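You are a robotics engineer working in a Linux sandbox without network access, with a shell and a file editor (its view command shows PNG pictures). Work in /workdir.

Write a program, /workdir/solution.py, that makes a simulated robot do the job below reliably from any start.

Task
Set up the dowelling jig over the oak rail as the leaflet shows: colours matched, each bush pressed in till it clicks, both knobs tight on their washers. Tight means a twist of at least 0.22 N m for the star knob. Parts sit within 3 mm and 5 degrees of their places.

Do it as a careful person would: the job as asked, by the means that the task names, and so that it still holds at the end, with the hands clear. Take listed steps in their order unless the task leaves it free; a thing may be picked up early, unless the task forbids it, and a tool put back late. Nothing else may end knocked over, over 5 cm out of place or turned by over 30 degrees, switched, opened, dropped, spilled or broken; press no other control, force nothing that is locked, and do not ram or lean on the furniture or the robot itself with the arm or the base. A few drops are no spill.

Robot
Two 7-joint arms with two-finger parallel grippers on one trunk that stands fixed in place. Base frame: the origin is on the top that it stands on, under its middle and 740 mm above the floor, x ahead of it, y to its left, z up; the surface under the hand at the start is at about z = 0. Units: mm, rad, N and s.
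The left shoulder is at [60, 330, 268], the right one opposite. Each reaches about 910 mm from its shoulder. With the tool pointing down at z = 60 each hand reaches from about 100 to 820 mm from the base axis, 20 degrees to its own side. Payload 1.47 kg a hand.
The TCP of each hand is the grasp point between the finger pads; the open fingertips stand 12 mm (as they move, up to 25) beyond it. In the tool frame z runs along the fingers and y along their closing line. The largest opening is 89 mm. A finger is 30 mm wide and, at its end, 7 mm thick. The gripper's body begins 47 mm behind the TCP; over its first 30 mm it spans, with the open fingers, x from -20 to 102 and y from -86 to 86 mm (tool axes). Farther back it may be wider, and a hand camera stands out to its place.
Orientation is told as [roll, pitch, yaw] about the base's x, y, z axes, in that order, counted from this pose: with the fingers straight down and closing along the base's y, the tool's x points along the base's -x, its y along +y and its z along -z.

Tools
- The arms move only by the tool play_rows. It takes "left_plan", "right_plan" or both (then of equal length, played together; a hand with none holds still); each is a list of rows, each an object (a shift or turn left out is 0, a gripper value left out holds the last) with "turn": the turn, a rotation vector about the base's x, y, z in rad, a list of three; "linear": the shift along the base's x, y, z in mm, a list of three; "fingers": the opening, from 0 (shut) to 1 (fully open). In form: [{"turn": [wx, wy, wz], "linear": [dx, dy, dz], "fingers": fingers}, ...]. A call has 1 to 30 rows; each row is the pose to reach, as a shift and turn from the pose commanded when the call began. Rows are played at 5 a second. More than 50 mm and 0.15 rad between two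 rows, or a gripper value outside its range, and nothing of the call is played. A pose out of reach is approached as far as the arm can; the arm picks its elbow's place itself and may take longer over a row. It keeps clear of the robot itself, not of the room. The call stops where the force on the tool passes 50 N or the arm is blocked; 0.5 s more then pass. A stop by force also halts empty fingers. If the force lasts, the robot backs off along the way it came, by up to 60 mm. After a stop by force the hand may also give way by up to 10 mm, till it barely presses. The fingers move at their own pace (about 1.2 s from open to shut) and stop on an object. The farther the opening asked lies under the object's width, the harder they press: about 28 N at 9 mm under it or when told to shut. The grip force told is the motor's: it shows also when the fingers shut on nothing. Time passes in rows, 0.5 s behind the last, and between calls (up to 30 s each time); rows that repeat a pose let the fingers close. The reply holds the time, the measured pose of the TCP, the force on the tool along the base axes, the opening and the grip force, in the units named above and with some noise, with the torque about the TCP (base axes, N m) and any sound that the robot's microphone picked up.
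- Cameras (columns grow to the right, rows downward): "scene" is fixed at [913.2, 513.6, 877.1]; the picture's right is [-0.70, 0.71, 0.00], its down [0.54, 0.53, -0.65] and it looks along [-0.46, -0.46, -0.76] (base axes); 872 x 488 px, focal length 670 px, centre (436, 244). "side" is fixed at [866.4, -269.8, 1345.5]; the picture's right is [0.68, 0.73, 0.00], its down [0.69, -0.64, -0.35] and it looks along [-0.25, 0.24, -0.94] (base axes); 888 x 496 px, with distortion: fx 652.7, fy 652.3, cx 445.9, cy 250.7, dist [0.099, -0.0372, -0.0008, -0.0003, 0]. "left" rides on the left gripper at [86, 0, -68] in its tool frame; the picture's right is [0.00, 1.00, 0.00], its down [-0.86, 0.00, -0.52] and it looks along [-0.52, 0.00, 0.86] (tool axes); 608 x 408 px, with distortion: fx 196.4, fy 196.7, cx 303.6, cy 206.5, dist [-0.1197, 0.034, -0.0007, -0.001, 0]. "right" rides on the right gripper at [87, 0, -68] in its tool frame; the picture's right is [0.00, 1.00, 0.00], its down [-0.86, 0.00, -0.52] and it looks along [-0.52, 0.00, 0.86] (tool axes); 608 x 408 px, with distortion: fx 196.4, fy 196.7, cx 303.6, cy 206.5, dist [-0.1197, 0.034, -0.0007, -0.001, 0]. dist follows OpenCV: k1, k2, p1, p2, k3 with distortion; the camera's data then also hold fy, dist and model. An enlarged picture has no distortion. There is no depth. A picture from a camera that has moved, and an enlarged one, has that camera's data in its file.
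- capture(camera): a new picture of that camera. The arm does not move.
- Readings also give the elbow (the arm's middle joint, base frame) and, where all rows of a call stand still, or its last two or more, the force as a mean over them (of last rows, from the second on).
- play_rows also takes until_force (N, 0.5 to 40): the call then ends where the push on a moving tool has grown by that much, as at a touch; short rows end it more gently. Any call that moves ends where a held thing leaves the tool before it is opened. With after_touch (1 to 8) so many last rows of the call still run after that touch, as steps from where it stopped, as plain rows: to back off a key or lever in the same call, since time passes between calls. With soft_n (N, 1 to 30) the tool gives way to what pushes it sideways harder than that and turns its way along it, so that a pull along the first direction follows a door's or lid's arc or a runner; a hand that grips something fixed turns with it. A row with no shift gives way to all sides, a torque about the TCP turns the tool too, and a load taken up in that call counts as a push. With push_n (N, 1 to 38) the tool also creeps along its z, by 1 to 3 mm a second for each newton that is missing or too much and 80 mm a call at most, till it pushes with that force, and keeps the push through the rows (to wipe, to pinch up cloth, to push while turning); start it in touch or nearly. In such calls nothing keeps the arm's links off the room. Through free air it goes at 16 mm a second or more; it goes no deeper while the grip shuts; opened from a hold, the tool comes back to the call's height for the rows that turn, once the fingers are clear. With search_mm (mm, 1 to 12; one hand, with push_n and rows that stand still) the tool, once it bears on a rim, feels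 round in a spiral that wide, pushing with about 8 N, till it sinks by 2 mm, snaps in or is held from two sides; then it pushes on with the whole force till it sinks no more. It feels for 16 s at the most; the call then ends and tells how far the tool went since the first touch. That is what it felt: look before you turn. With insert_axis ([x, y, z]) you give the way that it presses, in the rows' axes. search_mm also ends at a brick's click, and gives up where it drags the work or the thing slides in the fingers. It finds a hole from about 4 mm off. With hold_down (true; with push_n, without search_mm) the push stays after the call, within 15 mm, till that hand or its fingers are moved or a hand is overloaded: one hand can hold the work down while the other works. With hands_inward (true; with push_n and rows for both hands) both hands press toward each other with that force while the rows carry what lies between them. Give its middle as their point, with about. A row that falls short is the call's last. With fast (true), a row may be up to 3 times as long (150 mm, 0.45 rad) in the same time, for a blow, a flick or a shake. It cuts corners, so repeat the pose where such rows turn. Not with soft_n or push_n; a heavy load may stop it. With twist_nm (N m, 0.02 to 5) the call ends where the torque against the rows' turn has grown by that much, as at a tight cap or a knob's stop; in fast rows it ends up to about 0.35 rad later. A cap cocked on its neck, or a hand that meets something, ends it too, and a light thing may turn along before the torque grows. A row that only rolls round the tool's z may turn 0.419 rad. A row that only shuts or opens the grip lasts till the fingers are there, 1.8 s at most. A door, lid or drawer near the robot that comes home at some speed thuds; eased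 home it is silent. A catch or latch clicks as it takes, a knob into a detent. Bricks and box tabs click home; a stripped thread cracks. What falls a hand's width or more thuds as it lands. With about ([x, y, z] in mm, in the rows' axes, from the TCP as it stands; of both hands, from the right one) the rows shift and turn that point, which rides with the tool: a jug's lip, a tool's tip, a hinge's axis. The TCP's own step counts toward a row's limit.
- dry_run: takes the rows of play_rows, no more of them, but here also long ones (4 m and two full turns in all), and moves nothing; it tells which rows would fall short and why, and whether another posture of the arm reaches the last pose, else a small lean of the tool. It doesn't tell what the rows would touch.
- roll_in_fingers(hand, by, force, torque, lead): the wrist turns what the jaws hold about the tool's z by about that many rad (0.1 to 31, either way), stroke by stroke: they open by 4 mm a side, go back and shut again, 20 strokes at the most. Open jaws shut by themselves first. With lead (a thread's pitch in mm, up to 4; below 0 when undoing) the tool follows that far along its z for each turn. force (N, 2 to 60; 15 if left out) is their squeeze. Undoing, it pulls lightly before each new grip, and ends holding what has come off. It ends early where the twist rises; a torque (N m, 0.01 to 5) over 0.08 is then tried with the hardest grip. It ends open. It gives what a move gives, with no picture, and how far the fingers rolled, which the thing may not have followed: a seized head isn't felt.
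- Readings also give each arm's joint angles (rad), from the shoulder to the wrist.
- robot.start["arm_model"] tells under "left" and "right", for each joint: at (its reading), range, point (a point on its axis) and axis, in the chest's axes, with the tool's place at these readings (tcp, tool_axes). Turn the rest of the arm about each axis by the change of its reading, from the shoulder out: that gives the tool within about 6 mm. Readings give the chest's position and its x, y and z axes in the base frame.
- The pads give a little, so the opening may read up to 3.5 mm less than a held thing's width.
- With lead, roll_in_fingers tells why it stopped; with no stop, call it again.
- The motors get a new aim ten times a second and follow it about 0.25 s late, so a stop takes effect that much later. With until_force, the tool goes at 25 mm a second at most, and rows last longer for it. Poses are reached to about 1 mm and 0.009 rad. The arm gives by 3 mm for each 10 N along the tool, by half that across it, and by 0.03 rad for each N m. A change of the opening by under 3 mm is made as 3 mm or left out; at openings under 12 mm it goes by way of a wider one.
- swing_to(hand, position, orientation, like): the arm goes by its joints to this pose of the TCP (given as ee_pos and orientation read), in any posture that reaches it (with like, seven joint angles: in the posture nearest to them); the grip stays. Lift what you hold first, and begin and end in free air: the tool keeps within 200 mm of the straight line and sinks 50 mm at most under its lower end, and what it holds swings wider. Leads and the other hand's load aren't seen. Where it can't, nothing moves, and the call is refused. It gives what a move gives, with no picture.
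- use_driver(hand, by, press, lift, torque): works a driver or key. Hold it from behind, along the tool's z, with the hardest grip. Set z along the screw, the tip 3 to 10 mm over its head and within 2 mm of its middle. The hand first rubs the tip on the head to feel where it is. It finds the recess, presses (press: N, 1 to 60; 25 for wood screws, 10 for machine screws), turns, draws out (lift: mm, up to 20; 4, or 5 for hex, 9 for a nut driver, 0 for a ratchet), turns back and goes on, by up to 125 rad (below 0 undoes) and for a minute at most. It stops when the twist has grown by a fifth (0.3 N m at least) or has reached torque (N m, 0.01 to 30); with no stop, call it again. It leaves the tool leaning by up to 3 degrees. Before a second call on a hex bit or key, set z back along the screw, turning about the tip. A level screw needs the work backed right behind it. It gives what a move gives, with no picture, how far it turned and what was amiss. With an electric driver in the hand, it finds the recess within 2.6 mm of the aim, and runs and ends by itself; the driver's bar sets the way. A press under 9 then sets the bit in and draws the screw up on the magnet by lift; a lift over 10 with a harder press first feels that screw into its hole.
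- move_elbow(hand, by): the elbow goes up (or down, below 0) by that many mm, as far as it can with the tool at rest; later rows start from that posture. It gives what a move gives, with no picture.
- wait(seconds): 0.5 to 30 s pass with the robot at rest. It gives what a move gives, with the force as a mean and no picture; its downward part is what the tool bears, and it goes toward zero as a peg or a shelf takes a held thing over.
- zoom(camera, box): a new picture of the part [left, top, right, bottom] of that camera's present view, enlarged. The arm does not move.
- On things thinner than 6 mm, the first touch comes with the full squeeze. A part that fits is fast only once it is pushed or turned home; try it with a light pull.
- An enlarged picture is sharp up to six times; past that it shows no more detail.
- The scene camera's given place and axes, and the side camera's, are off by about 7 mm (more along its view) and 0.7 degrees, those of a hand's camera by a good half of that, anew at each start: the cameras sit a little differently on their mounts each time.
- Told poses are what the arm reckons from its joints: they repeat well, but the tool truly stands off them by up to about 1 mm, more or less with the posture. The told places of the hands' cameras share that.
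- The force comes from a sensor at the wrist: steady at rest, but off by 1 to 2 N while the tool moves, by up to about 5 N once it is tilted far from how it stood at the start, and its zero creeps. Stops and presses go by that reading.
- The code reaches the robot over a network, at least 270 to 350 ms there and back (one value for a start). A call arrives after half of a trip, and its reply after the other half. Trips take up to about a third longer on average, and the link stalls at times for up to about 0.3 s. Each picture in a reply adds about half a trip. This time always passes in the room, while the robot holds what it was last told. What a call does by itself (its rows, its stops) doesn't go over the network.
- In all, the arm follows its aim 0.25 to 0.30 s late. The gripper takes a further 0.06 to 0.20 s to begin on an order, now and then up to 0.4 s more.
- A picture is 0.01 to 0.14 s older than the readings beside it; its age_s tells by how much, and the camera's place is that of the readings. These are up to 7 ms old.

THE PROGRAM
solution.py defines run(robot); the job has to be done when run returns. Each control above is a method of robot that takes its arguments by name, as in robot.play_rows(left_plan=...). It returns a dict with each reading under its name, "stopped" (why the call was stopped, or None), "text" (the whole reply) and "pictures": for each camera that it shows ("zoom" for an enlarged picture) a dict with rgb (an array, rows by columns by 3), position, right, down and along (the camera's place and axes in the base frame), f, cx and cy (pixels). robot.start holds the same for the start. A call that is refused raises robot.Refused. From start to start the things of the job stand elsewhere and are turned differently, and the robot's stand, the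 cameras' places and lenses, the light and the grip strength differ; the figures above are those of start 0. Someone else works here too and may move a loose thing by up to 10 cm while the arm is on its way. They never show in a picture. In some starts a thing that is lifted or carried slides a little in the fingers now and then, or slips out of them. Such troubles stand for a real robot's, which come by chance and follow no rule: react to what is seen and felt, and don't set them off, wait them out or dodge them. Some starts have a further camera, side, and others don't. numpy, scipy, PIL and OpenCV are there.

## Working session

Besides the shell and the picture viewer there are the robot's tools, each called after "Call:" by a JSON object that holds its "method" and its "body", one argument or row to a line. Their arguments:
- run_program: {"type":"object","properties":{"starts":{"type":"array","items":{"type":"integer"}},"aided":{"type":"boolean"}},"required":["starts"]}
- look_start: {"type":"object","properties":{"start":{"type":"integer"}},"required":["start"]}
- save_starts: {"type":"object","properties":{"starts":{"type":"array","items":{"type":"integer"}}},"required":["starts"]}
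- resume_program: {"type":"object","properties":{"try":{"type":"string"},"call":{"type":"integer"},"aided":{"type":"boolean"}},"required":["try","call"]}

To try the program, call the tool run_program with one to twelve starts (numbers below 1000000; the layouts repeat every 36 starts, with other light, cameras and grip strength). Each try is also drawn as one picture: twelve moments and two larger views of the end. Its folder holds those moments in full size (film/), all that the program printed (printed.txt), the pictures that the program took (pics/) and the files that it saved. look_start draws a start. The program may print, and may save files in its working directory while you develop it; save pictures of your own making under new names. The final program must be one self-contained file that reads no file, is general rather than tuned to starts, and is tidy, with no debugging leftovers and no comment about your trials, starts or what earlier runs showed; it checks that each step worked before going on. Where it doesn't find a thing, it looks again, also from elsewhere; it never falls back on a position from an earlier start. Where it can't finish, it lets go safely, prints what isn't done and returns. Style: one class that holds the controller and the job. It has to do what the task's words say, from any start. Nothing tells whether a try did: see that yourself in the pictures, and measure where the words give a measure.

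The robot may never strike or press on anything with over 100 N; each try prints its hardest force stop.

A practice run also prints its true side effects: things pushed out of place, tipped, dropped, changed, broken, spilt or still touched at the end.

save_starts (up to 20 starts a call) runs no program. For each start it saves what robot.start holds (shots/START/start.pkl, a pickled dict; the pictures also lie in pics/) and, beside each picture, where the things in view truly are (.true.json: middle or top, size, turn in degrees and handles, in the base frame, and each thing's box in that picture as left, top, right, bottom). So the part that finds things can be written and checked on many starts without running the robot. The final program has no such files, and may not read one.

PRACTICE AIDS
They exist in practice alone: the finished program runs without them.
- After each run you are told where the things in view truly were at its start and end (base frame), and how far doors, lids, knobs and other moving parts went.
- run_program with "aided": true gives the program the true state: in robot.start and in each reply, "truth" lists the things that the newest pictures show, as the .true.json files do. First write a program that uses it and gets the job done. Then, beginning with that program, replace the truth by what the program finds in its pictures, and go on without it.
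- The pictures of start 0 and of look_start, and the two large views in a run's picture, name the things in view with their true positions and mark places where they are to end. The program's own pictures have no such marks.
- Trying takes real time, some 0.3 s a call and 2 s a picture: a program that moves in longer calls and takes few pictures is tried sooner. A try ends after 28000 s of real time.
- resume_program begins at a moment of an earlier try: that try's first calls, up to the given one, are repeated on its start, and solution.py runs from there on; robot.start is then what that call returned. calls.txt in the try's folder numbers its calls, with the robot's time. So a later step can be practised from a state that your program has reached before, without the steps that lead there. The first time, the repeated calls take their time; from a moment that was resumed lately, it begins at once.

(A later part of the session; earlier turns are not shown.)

```bash
cd /workdir; d=$(ls -d runs/* | tail -1); cat $d/printed.txt | cut -c1-400; cat $d/calls.txt | cut -c1-200; ls $d/pics; python3 -c "import cv2,scipy,numpy,sys;print(cv2.__version__,scipy.__version__,numpy.__version__,sys.version)"; pip list 2>/dev/null | head -40; which gcc g++ cc
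```

```text
--- play_rows 3.2 [] None ["left joints allow a turn about the tool's z of"]
time_s: 2.8
left_ee_pos: [462.2, 68.6, 211.4]
left_orientation: [0.0, 0.0, 0.0]
left_force: [0.0, 0.2, 0.1]
left_wrist_torque: [-0.03, -0.01, 0.0]
left_opening: 88.7
left_grasp_force: 0.1
left_joint angles: [0.983, 0.054, -0.414, 2.032, 0.026, 1.061, -2.583]
left_elbow: [113.1, 287.9, 557.9]
left joints allow a turn about the tool's z of: [0.349, -5.585]
False
--- dry_run 0.95 [] None ['left hand would fall short']
left hand would fall short: row 2, 3 (row 2: the arm is stretched; short by 127.0 mm and 0.0 rad; another posture of the arm reaches the last pose)
--- swing_to 2.08 [] None []
time_s: 4.9
left_ee_pos: [464.0, 61.2, 169.5]
left_orientation: [0.003, 0.002, 0.602]
left_force: [-0.1, 0.2, 0.1]
left_wrist_torque: [-0.04, -0.02, 0.01]
left_opening: 88.7
left_grasp_force: 0.0
left_joint angles: [0.984, 0.127, -0.41, 2.073, 0.063, 0.955, -2.0]
left_elbow: [124.9, 271.0, 553.0]
--- capture 1.41 ['left'] None ['taken']
taken
--- zoom 1.44 ['zoom'] None ['1.82 times; it has an f, cx and cy of its own']
1.82 times; it has an f, cx and cy of its own
--- zoom 1.16 ['zoom'] None ['5.10 times; it has an f, cx and cy of its own']
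5.10 times; it has an f, cx and cy of its own
--- swing_to 2.47 [] None []
time_s: 8.1
left_ee_pos: [463.8, 60.8, 150.2]
left_orientation: [0.202, 0.297, 0.602]
left_force: [0.1, 0.0, 0.0]
left_wrist_torque: [0.0, 0.01, 0.0]
left_opening: 88.7
left_grasp_force: 0.0
left_joint angles: [0.527, 0.375, -0.021, 1.754, 0.18, 1.333, -2.135]
left_elbow: [196.0, 251.9, 521.0]
--- capture 1.25 ['left'] None ['taken']
taken
--- wait 1.84 [] None ['left_mean force', 'right_mean force']
time_s: 10.0
left_ee_pos: [463.8, 60.8, 150.2]
left_orientation: [0.201, 0.297, 0.602]
left_force: [-0.1, 0.1, -0.1]
left_mean force: [0.0, 0.06, -0.04]
left_wrist_torque: [-0.02, -0.01, 0.01]
left_opening: 88.7
left_grasp_force: 0.1
left_joint angles: [0.529, 0.375, -0.023, 1.756, 0.182, 1.332, -2.135]
left_elbow: [195.1, 252.1, 522.1]
--- move_elbow 2.83 [] None []
time_s: 12.1
left_ee_pos: [464.1, 60.7, 149.9]
left_orientation: [0.199, 0.298, 0.599]
left_force: [0.0, 0.0, -0.2]
left_wrist_torque: [0.0, 0.0, 0.0]
left_opening: 88.7
left_grasp_force: 0.0
left_joint angles: [1.414, 0.728, -1.183, 1.709, 0.733, 1.567, -2.529]
left_elbow: [141.2, 130.1, 474.1]
--- play_rows 2.59 [] None ['left_mean force', 'right_mean force', "left joints allow a turn about the tool's z of"]
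time_s: 14.0
left_ee_pos: [464.2, 61.0, 149.6]
left_orientation: [0.201, 0.298, 0.6]
left_force: [0.1, 0.0, -0.1]
left_mean force: [0.08, 0.01, -0.11]
left_wrist_torque: [0.01, 0.02, 0.0]
left_opening: 26.4
left_grasp_force: 0.1
left_joint angles: [1.412, 0.728, -1.18, 1.707, 0.731, 1.567, -2.527]
left_elbow: [141.0, 131.0, 474.0]
left joints allow a turn about the tool's z of: [0.698, -5.76]
--- capture 1.2 ['left'] None ['taken']
taken
--- play_rows 1.95 [] None ['left_mean force', 'right_mean force', "left joints allow a turn about the tool's z of"]
time_s: 16.1
left_ee_pos: [464.2, 61.0, 149.5]
left_orientation: [0.201, 0.298, 0.6]
left_force: [0.1, 0.0, 0.0]
left_mean force: [0.08, 0.03, -0.08]
left_wrist_torque: [-0.01, 0.01, 0.0]
left_opening: 0.0
left_grasp_force: 22.9
left_joint angles: [1.412, 0.728, -1.18, 1.707, 0.731, 1.567, -2.527]
left_elbow: [141.0, 131.0, 474.0]
left joints allow a turn about the tool's z of: [0.698, -5.76]
--- capture 1.18 ['left'] None ['taken']
taken
--- zoom 1.6 ['zoom'] None ['2.50 times; it has an f, cx and cy of its own']
2.50 times; it has an f, cx and cy of its own
--- zoom 1.23 ['zoom'] None ['4.90 times; it has an f, cx and cy of its own']
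4.90 times; it has an f, cx and cy of its own
1 2.8 s play_rows
2 3.1 s dry_run
3 4.9 s swing_to
4 5.2 s capture
5 5.8 s zoom
6 6.3 s zoom
7 8.1 s swing_to
8 8.4 s capture
9 10.0 s wait
10 12.1 s move_elbow
11 14.0 s play_rows
12 14.4 s capture
13 16.1 s play_rows
14 16.4 s capture
15 16.9 s zoom
16 17.5 s zoom
000_left.json
000_left.png
000_right.json
000_right.png
000_scene.json
000_scene.png
000_side.json
000_side.png
004_left.json
004_left.png
006_zoom.json
006_zoom.png
007_zoom.json
007_zoom.png
009_left.json
009_left.png
014_left.json
014_left.png
016_left.json
016_left.png
017_zoom.json
017_zoom.png
018_zoom.json
018_zoom.png
4.12.0 1.16.1 2.3.5 3.13.15 (main, Aug  5 2026, 12:25:43) [GCC 15.3.0]which: no gcc in (/usr/local/sbin:/usr/local/bin:/usr/sbin:/usr/bin:/sbin:/bin)
which: no g++ in (/usr/local/sbin:/usr/local/bin:/usr/sbin:/usr/bin:/sbin:/bin)
which: no cc in (/usr/local/sbin:/usr/local/bin:/usr/sbin:/usr/bin:/sbin:/bin)
```

```bash
cd /workdir; cat > mont.py <<'EOF'
import sys,cv2,numpy as np
# usage: mont.py out cols width files...
out,cols,w=sys.argv[1],int(sys.argv[2]),int(sys.argv[3]); ims=[]
for f in sys.argv[4:]:
    im=cv2.imread(f); h=int(round(im.shape[0]*w/im.shape[1]))
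    im=cv2.resize(im,(w,h),interpolation=cv2.INTER_AREA if w<im.shape[1] else cv2.INTER_CUBIC)
    cv2.putText(im,f.split('/')[-1][:-4],(4,16),0,0.5,(0,0,255),2); ims.append(im)
H=max(i.shape[0] for i in ims)
ims=[np.pad(i,((0,H-i.shape[0]),(0,0),(0,0))) for i in ims]
while len(ims)%cols: ims.append(ims[0]*0)
cv2.imwrite(out,np.vstack([np.hstack(ims[i:i+cols]) for i in range(0,len(ims),cols)]))
EOF
d=runs/004_start0/pics; python3 mont.py m.png 3 608 $d/004_left.png $d/006_zoom.png $d/007_zoom.png $d/014_left.png $d/016_left.png $d/018_zoom.png; cat $d/004_left.json $d/006_zoom.json $d/018_zoom.json
```

```text
{"position": [392.9, 11.7, 237.7], "right": [-0.565, 0.8251, 0.0022], "down": [0.7075, 0.4831, 0.5159], "along": [0.4246, 0.293, -0.8567], "f": 196.4, "cx": 303.6, "cy": 206.5, "fy": 196.7, "dist": [-0.1197, 0.034, -0.0007, -0.001, 0], "model": "radial", "age_s": 0.108}{"position": [392.9, 11.8, 237.8], "right": [-0.5646, 0.8253, 0.002], "down": [0.7077, 0.4829, 0.5158], "along": [0.4248, 0.2926, -0.8567], "f": 358.2, "cx": 309.7, "cy": 419.8, "age_s": 0.129}{"position": [420.1, 13.6, 238.2], "right": [-0.506, 0.8412, 0.1904], "down": [0.8558, 0.4623, 0.2325], "along": [0.1075, 0.2806, -0.9538], "f": 961.8, "cx": 295.9, "cy": -65.9, "age_s": 0.122}
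```

View /workdir/m.png

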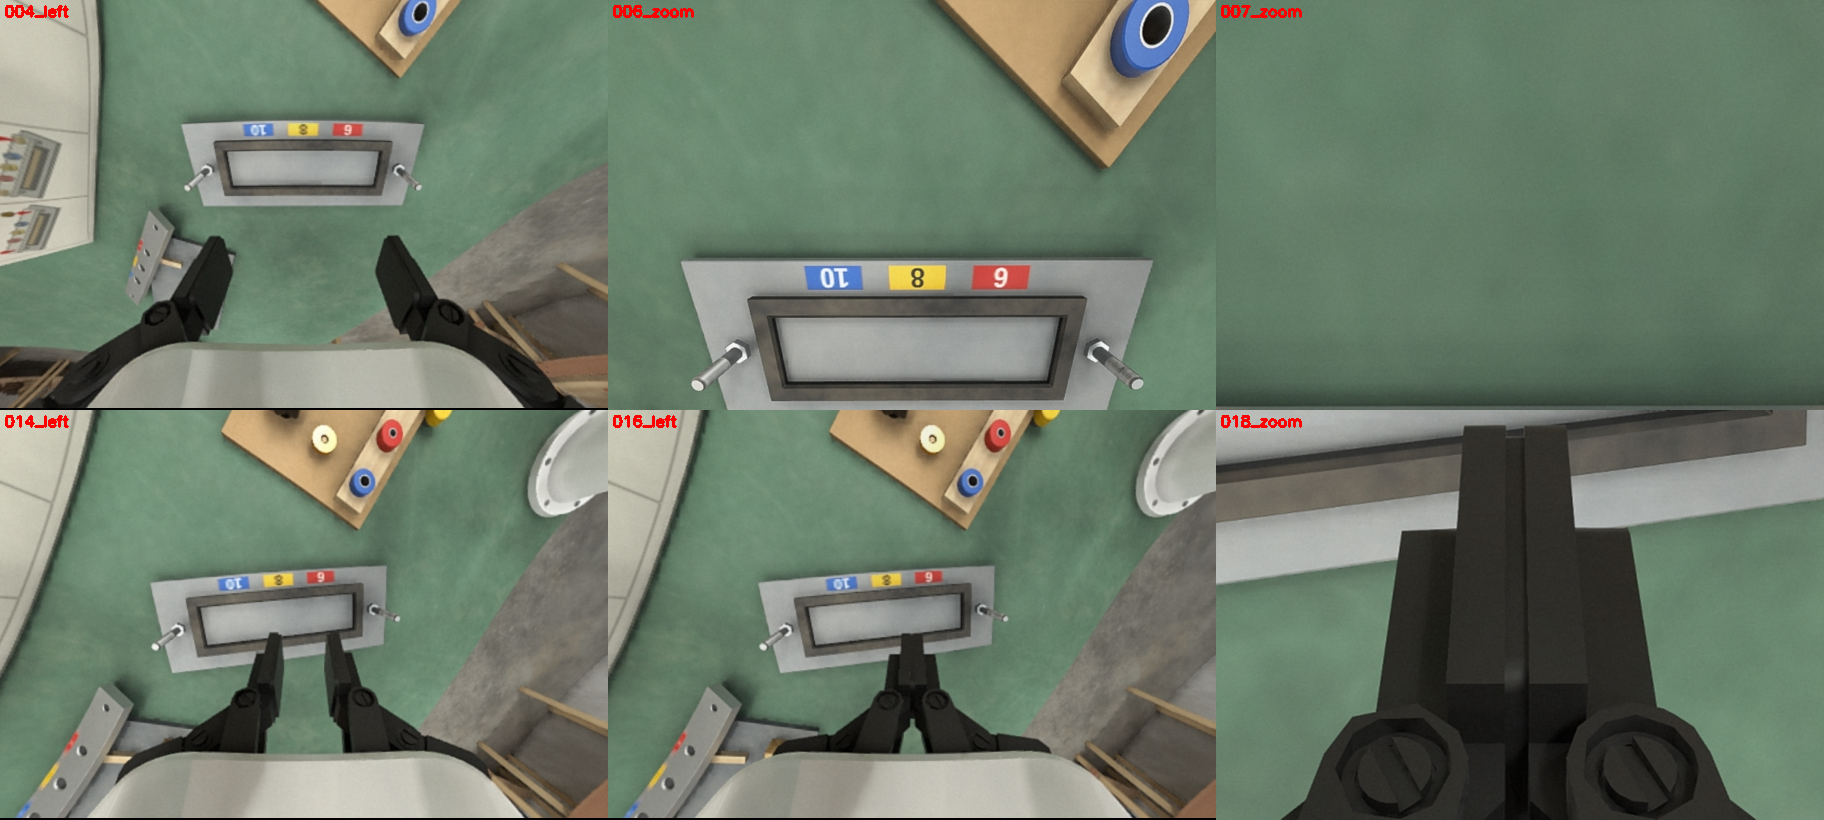

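```bash
cd /workdir; mkdir -p dev; cat > dev/rec.py <<'EOF'


# ---- development recorder ----
import pickle as _pickle, os as _os, time as _time
class _Rec:
    def __init__(self, robot):
        self._r = robot; self.Refused = robot.Refused; self.start = robot.start; self.log = [('start', {}, self._strip(robot.start))]
    @staticmethod
    def _strip(r):
        r = dict(r); r['pictures'] = {k: {a: b for a, b in p.items() if a != 'rgb'} for k, p in r.get('pictures', {}).items()}
        return r
    def __getattr__(self, name):
        def call(**k):
            try:
                r = getattr(self._r, name)(**k)
            except self.Refused as e:
                self.log.append((name, k, {'refused': str(e)})); self.save(); raise
            self.log.append((name, k, self._strip(r)))
            if len(self.log) % 10 == 0: self.save()
            return r
        return call
    def save(self):
        _pickle.dump(self.log, open('log.pkl', 'wb'))
_inner_run = run
def run(robot):
    rec = _Rec(robot)
    try:
        _inner_run(rec)
    finally:
        rec.save()
EOF
cat > dev/exp1.py <<'EOF'
import numpy as np, time
from scipy.spatial.transform import Rotation as Rot
R0=np.diag([-1.,1,-1])
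def rpy(R): return Rot.from_matrix(R@R0).as_euler('xyz').tolist()
def run(robot):
    sc=robot.start['pictures']['scene']; base={k:robot.start['pictures'][k] for k in ('left','right','scene')}
    def proj(c,p):
        d=np.array(p)-c['position']; z=d@c['along']
        return np.array([c['cx']+c['f']*(d@c['right'])/z, c['cy']+c['f']*(d@c['down'])/z]), z
    def sw(h,p,o,**k):
        try: return robot.swing_to(hand=h,position=list(map(float,p)),orientation=list(map(float,o)),**k)
        except robot.Refused as e: print('refused',p,o,e)
    def zoomat(h,r,p,size):
        R=Rot.from_euler('xyz',r[h+'_orientation']).as_matrix()@R0
        c=dict(base[h]); c['position']=np.array(r[h+'_ee_pos'])+R@[86,0,-68]
        c['right']=R@[0,1,0]; c['down']=R@[-.856,0,-.517]; c['along']=R@[-.517,0,.856]
        u,z=proj(c,p); n=(u-[c['cx'],c['cy']])/c['f']; r2=n@n; u=n*(1-.1197*r2+.034*r2*r2)*c['f']+[c['cx'],c['cy']]
        hh=max(34,c['f']*size/z/2); w=hh*1.49
        box=[max(0,u[0]-w),max(0,u[1]-hh),min(608,u[0]+w),min(408,u[1]+hh)]
        return robot.zoom(camera=h,box=[int(b) for b in box])
    # bed, several views
    a=np.radians(-56); ex=np.array([np.cos(a),np.sin(a),0]); ey=np.array([-np.sin(a),np.cos(a),0]); c=np.array([464,61,10.])
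    for yaw,z in ((0.6,150),(0.6-1.57,170),(0.6-3.14,150),(0.6-4.7,170)):
        r=sw('left',[464,61,z],[0,0,yaw])
        if r is None: continue
        robot.wait(seconds=0.5)
        for s in (-90,0,90): zoomat('left',r,c+s*ex,120)
    # board
    for yaw,z in ((0,110),(-1.57,110),(-3.14,110)):
        r=sw('left',[240,10,z],[0,0,yaw])
        if r is None: continue
        for p in ([275,3,20],[267,-47,24],[230,60,23],[290,60,23],[158,97,12]): zoomat('left',r,p,55)
        zoomat('left',r,[230,0,10],230)
    # gripper profile from the scene camera
    p=np.array([520,170,200.]); v=p-sc['position']; v/=np.linalg.norm(v); z=sc['down']-v*(v@sc['down']); z/=np.linalg.norm(z); x=np.cross(v,z)
    for R in (np.c_[x,v,z], np.c_[-v,x,z], np.c_[v,-x,z]):
        r=sw('left',p,rpy(R))
        if r is None: continue
        u,_=proj(sc,p-120*z); robot.zoom(camera='scene',box=[int(u[0]-200),max(0,int(u[1]-130)),int(u[0]+200),int(u[1]+130)])
        u,_=proj(sc,p-30*z)
        for f in (1,.5,.3,0,1):
            robot.play_rows(left_plan=[{'fingers':f}])
            robot.zoom(camera='scene',box=[int(u[0]-100),int(u[1]-55),int(u[0]+100),int(u[1]+55)])
    # finger tip reach by touching the table
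    for f in (1,.7,.5,.3,.15,0):
        r=sw('left',[550,300,45],[0,0,0])
        robot.play_rows(left_plan=[{'fingers':f}])
        robot.zoom(camera='left',box=[204,200,404,335])
        r=robot.play_rows(left_plan=[{'linear':[0,0,-1.5*i]} for i in range(1,30)],until_force=3)
        print(f,r['left_opening'],r['left_ee_pos'],r['left_force'],r['stopped'])
        r=robot.wait(seconds=0.5); print('   ',r['left_ee_pos'],r['left_mean force'])
        robot.play_rows(left_plan=[{'linear':[0,0,20]}])
EOF
cat dev/exp1.py dev/rec.py > solution.py
```

```text
(no output)
```

Call:
{"method": "run_program", "body": {
  "starts": [0],
  "aided": true
}}

```text
start 0: the program ran to its end; ended at 151 s after 113 calls; force stops 0; side effects: none; picture: runs/005_start0/film.png
truly, at the start (base frame, mm): grey jig bed middle [464.0, 61.0, 33.0], turned -56.0 degrees; oak rail middle [770.0, 45.0, 21.0], turned -166.0 degrees; guide bar middle [764.0, -73.0, 20.0], turned -3.0 degrees; thick washer middle [275.0, 3.0, 20.0], turned -180.0 degrees; thick washer middle [185.0, 3.0, 20.0], turned -180.0 degrees; red drill bush middle [230.0, 60.0, 23.0], turned -180.0 degrees; yellow drill bush middle [158.0, 97.0, 12.0], turned 77.0 degrees; blue drill bush middle [290.0, 60.0, 23.0], turned -180.0 degrees; star knob middle [267.0, -47.0, 24.0], turned -3.0 degrees; star knob middle [185.0, -58.0, 24.0], turned -180.0 degrees; dowelling jig leaflet middle [573.0, -273.0, 133.0], turned -178.0 degrees; bush board middle [230.0, 0.0, 11.0], turned -180.0 degrees
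truly, at the end (base frame, mm): grey jig bed middle [464.0, 61.0, 33.0], turned -56.0 degrees; oak rail middle [770.0, 45.0, 21.0], turned -166.0 degrees; guide bar middle [764.0, -73.0, 20.0], turned -3.0 degrees; thick washer middle [275.0, 3.0, 20.0], turned -180.0 degrees; thick washer middle [185.0, 3.0, 20.0], turned -180.0 degrees; red drill bush middle [230.0, 60.0, 23.0], turned -180.0 degrees; yellow drill bush middle [158.0, 97.0, 12.0], turned 77.0 degrees; blue drill bush middle [290.0, 60.0, 23.0], turned -180.0 degrees; star knob middle [267.0, -47.0, 24.0], turned -3.0 degrees; star knob middle [185.0, -58.0, 24.0], turned -180.0 degrees; dowelling jig leaflet middle [573.0, -273.0, 133.0], turned -178.0 degrees; guide bar board middle [808.0, 13.0, 9.0], turned -166.0 degrees; bush board middle [230.0, 0.0, 11.0], turned -180.0 degrees
1 88.7 [550.1, 299.9, 12.5] [-0.6, -0.2, 0.2] stopped in row 24 (left hand): the force on the tool changed by as much as was asked; the commanded pose now lies on the row's line, as far along as the tool got
    [550.1, 300.0, 12.5] [-0.33, 0.02, 0.36]
0.7 62.1 [550.2, 300.1, 21.0] [-0.4, 0.2, 0.4] stopped in row 18 (left hand): the force on the tool changed by as much as was asked; the commanded pose now lies on the row's line, as far along as the tool got
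    [550.3, 300.1, 21.0] [-0.29, 0.06, 0.24]
0.5 44.1 [550.1, 300.0, 23.8] [0.1, 0.4, 0.3] stopped in row 16 (left hand): the force on the tool changed by as much as was asked; the commanded pose now lies on the row's line, as far along as the tool got
    [550.0, 300.0, 23.9] [-0.06, 0.4, 0.23]
0.3 26.7 [550.2, 300.4, 25.4] [0.0, 0.3, 0.3] stopped in row 15 (left hand): the force on the tool changed by as much as was asked; the commanded pose now lies on the row's line, as far along as the tool got
    [550.2, 300.4, 25.4] [-0.1, 0.44, 0.17]
0.15 12.8 [550.0, 299.9, 25.3] [-0.1, 0.3, 0.5] stopped in row 15 (left hand): the force on the tool changed by as much as was asked; the commanded pose now lies on the row's line, as far along as the tool got
    [549.9, 299.8, 25.3] [-0.14, 0.4, 0.34]
0 0.0 [550.0, 299.9, 24.6] [-0.4, 0.5, 0.5] stopped in row 15 (left hand): the force on the tool changed by as much as was asked; the commanded pose now lies on the row's line, as far along as the tool got
    [550.1, 299.8, 24.6] [-0.1, 0.38, 0.12]
```

```bash
cd /workdir; d=$(ls -d runs/* | tail -1); cat $d/printed.txt | cut -c1-300; ls $d; ls $d/pics/*.png | xargs -n1 basename | tr '\n' ' '
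```

```text
1 88.7 [550.1, 299.9, 12.5] [-0.6, -0.2, 0.2] stopped in row 24 (left hand): the force on the tool changed by as much as was asked; the commanded pose now lies on the row's line, as far along as the tool got
    [550.1, 300.0, 12.5] [-0.33, 0.02, 0.36]
0.7 62.1 [550.2, 300.1, 21.0] [-0.4, 0.2, 0.4] stopped in row 18 (left hand): the force on the tool changed by as much as was asked; the commanded pose now lies on the row's line, as far along as the tool got
    [550.3, 300.1, 21.0] [-0.29, 0.06, 0.24]
0.5 44.1 [550.1, 300.0, 23.8] [0.1, 0.4, 0.3] stopped in row 16 (left hand): the force on the tool changed by as much as was asked; the commanded pose now lies on the row's line, as far along as the tool got
    [550.0, 300.0, 23.9] [-0.06, 0.4, 0.23]
0.3 26.7 [550.2, 300.4, 25.4] [0.0, 0.3, 0.3] stopped in row 15 (left hand): the force on the tool changed by as much as was asked; the commanded pose now lies on the row's line, as far along as the tool got
    [550.2, 300.4, 25.4] [-0.1, 0.44, 0.17]
0.15 12.8 [550.0, 299.9, 25.3] [-0.1, 0.3, 0.5] stopped in row 15 (left hand): the force on the tool changed by as much as was asked; the commanded pose now lies on the row's line, as far along as the tool got
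    [549.9, 299.8, 25.3] [-0.14, 0.4, 0.34]
0 0.0 [550.0, 299.9, 24.6] [-0.4, 0.5, 0.5] stopped in row 15 (left hand): the force on the tool changed by as much as was asked; the commanded pose now lies on the row's line, as far along as the tool got
    [550.1, 299.8, 24.6] [-0.1, 0.38, 0.12]
calls.txt
film
film.png
log.pkl
pics
printed.txt
solution.py
000_left.png 000_right.png 000_scene.png 000_side.png 003_zoom.png 004_zoom.png 005_zoom.png 009_zoom.png 010_zoom.png 011_zoom.png 015_zoom.png 016_zoom.png 017_zoom.png 021_zoom.png 022_zoom.png 023_zoom.png 026_zoom.png 027_zoom.png 028_zoom.png 029_zoom.png 030_zoom.png 031_zoom.png 034_zoom.png 035_zoom.png 036_zoom.png 037_zoom.png 038_zoom.png 039_zoom.png 042_zoom.png 043_zoom.png 044_zoom.png 045_zoom.png 046_zoom.png 047_zoom.png 050_zoom.png 052_zoom.png 054_zoom.png 057_zoom.png 059_zoom.png 062_zoom.png 064_zoom.png 067_zoom.png 069_zoom.png 071_zoom.png 074_zoom.png 076_zoom.png 079_zoom.png 081_zoom.png 083_zoom.png 086_zoom.png 088_zoom.png 090_zoom.png 094_zoom.png 102_zoom.png 109_zoom.png 116_zoom.png 123_zoom.png 130_zoom.png 
```

```bash
cd /workdir; d=runs/005_start0/pics; python3 mont.py m.png 3 654 $d/050_zoom.png $d/052_zoom.png $d/057_zoom.png $d/064_zoom.png $d/067_zoom.png $d/071_zoom.png;  python3 mont.py m2.png 4 490 $d/003_zoom.png $d/009_zoom.png $d/010_zoom.png $d/031_zoom.png $d/026_zoom.png $d/027_zoom.png $d/028_zoom.png $d/030_zoom.png $d/034_zoom.png $d/035_zoom.png $d/038_zoom.png $d/043_zoom.png
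```

```text
(no output)
```

View /workdir/m.png

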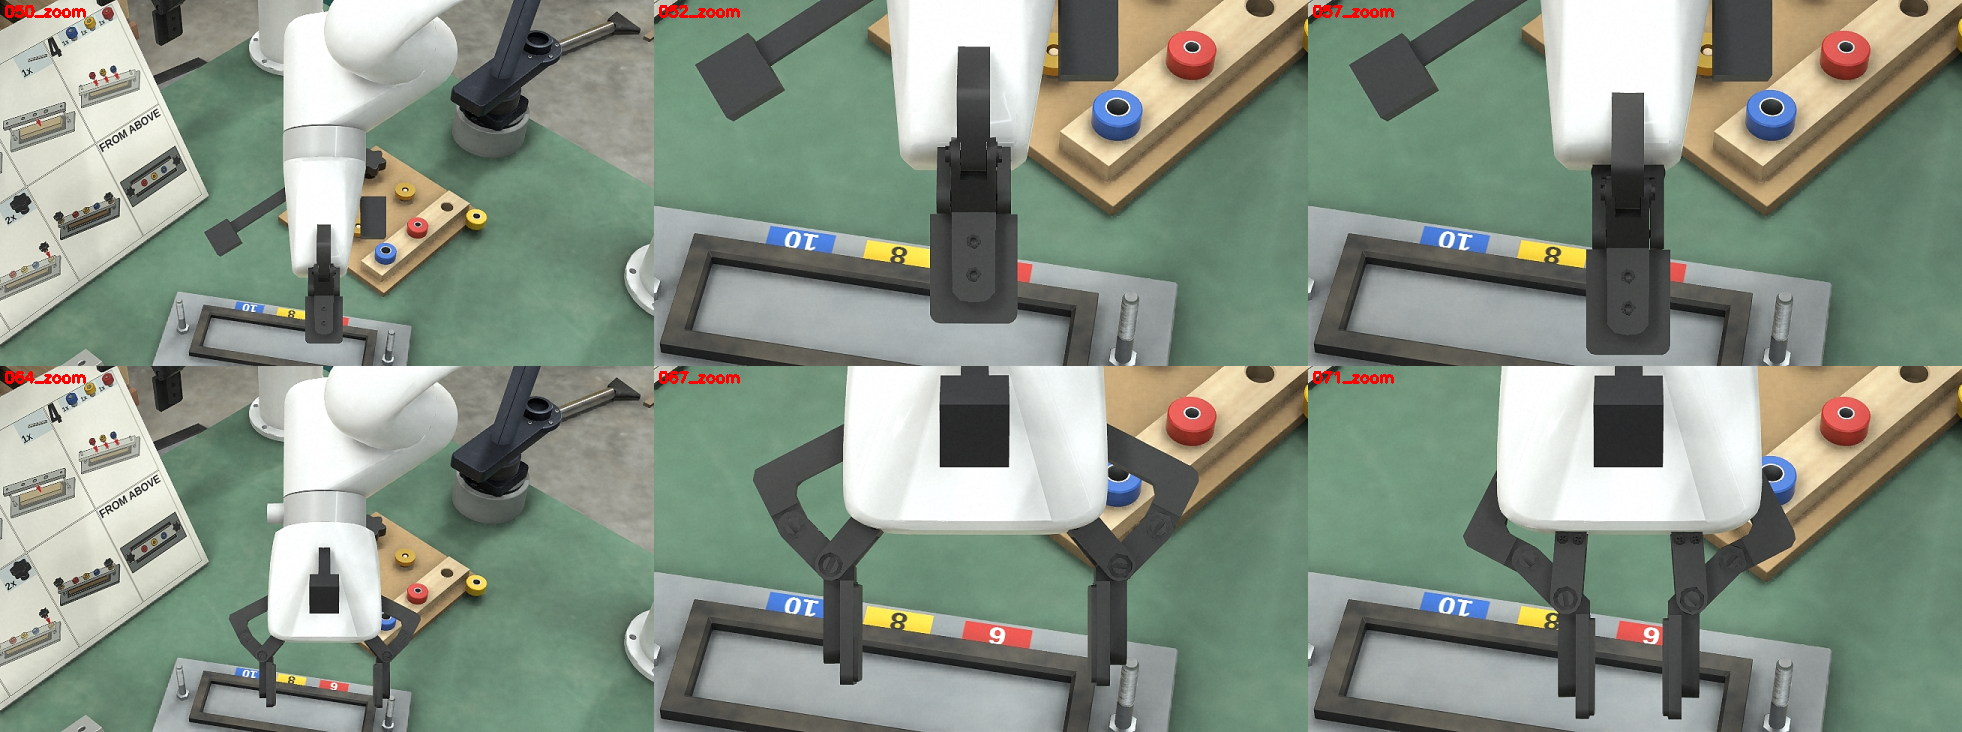

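View /workdir/m2.png

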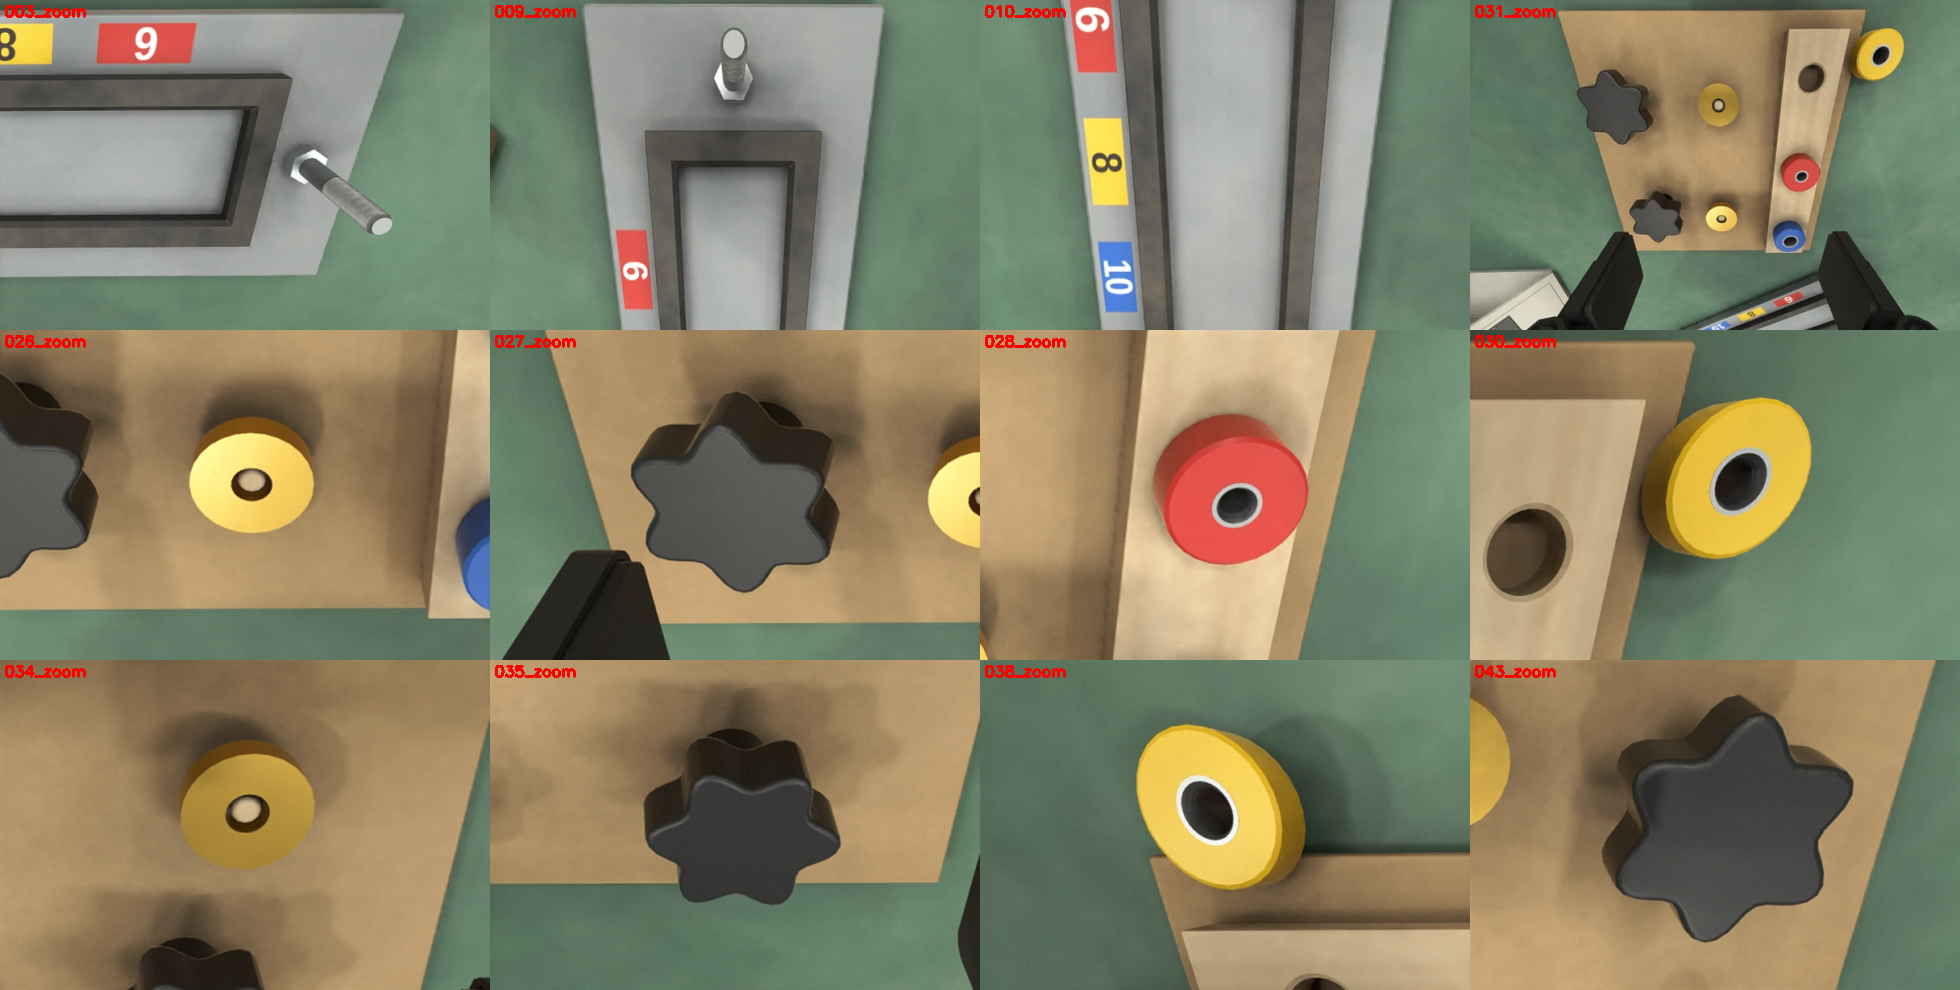

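```bash
cd /workdir; cat > dev/util.py <<'EOF'
import json,cv2,pickle,glob,numpy as np
from scipy.spatial.transform import Rotation as Rot
R0=np.diag([-1.,1,-1])
def load(png):
    c=json.load(open(png[:-4]+'.json'))
    for k in ('position','right','down','along'): c[k]=np.array(c[k],float)
    c['rgb']=cv2.imread(png)[:,:,::-1].copy(); return c
def proj(c,P):
    d=np.asarray(P,float)-c['position']; z=d@c['along']; x=d@c['right']/z; y=d@c['down']/z
    if 'dist' in c:
        k1,k2,p1,p2,_=c['dist']; r=x*x+y*y; s=1+k1*r+k2*r*r
        x,y=x*s+2*p1*x*y+p2*(r+2*x*x), y*s+p1*(r+2*y*y)+2*p2*x*y
    return np.stack([c['cx']+c['f']*x,c['cy']+c.get('fy',c['f'])*y],-1)
def rect(c,o,ex,ey,xr,yr,s,step=10,off=-0.5):
    xs=np.arange(xr[0],xr[1],1/s); ys=np.arange(yr[0],yr[1],1/s)
    P=np.asarray(o)+xs[None,:,None]*np.asarray(ex)+ys[:,None,None]*np.asarray(ey)
    u=(proj(c,P)+off).astype(np.float32)
    im=cv2.remap(c['rgb'],u[...,0],u[...,1],cv2.INTER_CUBIC)[:,:,::-1].copy()
    ov=im.copy()
    if step:
        for x in np.arange(np.ceil(xr[0]/step)*step,xr[1],step):
            i=int(round((x-xr[0])*s)); cv2.line(ov,(i,0),(i,im.shape[0]),(255,0,255),1)
        for y in np.arange(np.ceil(yr[0]/step)*step,yr[1],step):
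            i=int(round((y-yr[0])*s)); cv2.line(ov,(0,i),(im.shape[1],i),(255,0,255),1)
        im=cv2.addWeighted(im,.65,ov,.35,0)
        k=step*(2 if step*s<34 else 1)
        for x in np.arange(np.ceil(xr[0]/k)*k,xr[1],k): cv2.putText(im,'%g'%x,(int((x-xr[0])*s)-8,12),0,.4,(0,0,255),1)
        for y in np.arange(np.ceil(yr[0]/k)*k,yr[1],k): cv2.putText(im,'%g'%y,(0,int((y-yr[0])*s)+4),0,.4,(0,0,255),1)
    return im
def toolpose(r,h):
    return np.array(r[h+'_ee_pos'],float), Rot.from_euler('xyz',r[h+'_orientation']).as_matrix()@R0
def runlog(d):
    """log entries with their pictures attached"""
    log=pickle.load(open(d+'/log.pkl','rb')); files=sorted(f for f in glob.glob(d+'/pics/*.png') if not f.split('/')[-1].startswith('000'))
    files.sort(key=lambda f:int(f.split('/')[-1].split('_')[0]))
    i=0; out=[]; last=dict(log[0][2])
    for n,k,r in log[1:]:
        last={**last,**{a:b for a,b in r.items() if a!='pictures'}}
        f=None
        if r.get('pictures'): f=files[i]; i+=1
        out.append((n,k,dict(last),f))
    return log[0][2],out
EOF
python3 - <<'EOF'
import sys; sys.path.insert(0,'dev')
from util import *
st,L=runlog('runs/005_start0')
D={f.split('/')[-1][:3]:(r,f) for n,k,r,f in L if f}
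def view(key,ax,xr,yr,s,sh=(0,0)):
    r,f=D[key]; p,R=toolpose(r,'left'); c=load(f)
    return rect(c,p+R[:,ax]*sh[0]+R[:,2]*sh[1],R[:,ax],R[:,2],xr,yr,s)
a=view('050',0,(-120,130),(-280,40),3); b=view('064',1,(-120,120),(-280,40),3)
cv2.imwrite('m.png',np.hstack([a,b]))
a=view('057',0,(-60,110),(-100,35),5); b=view('071',1,(-75,75),(-100,35),5)
cv2.imwrite('m2.png',np.hstack([a,b]))
EOF
```

```text
(no output)
```

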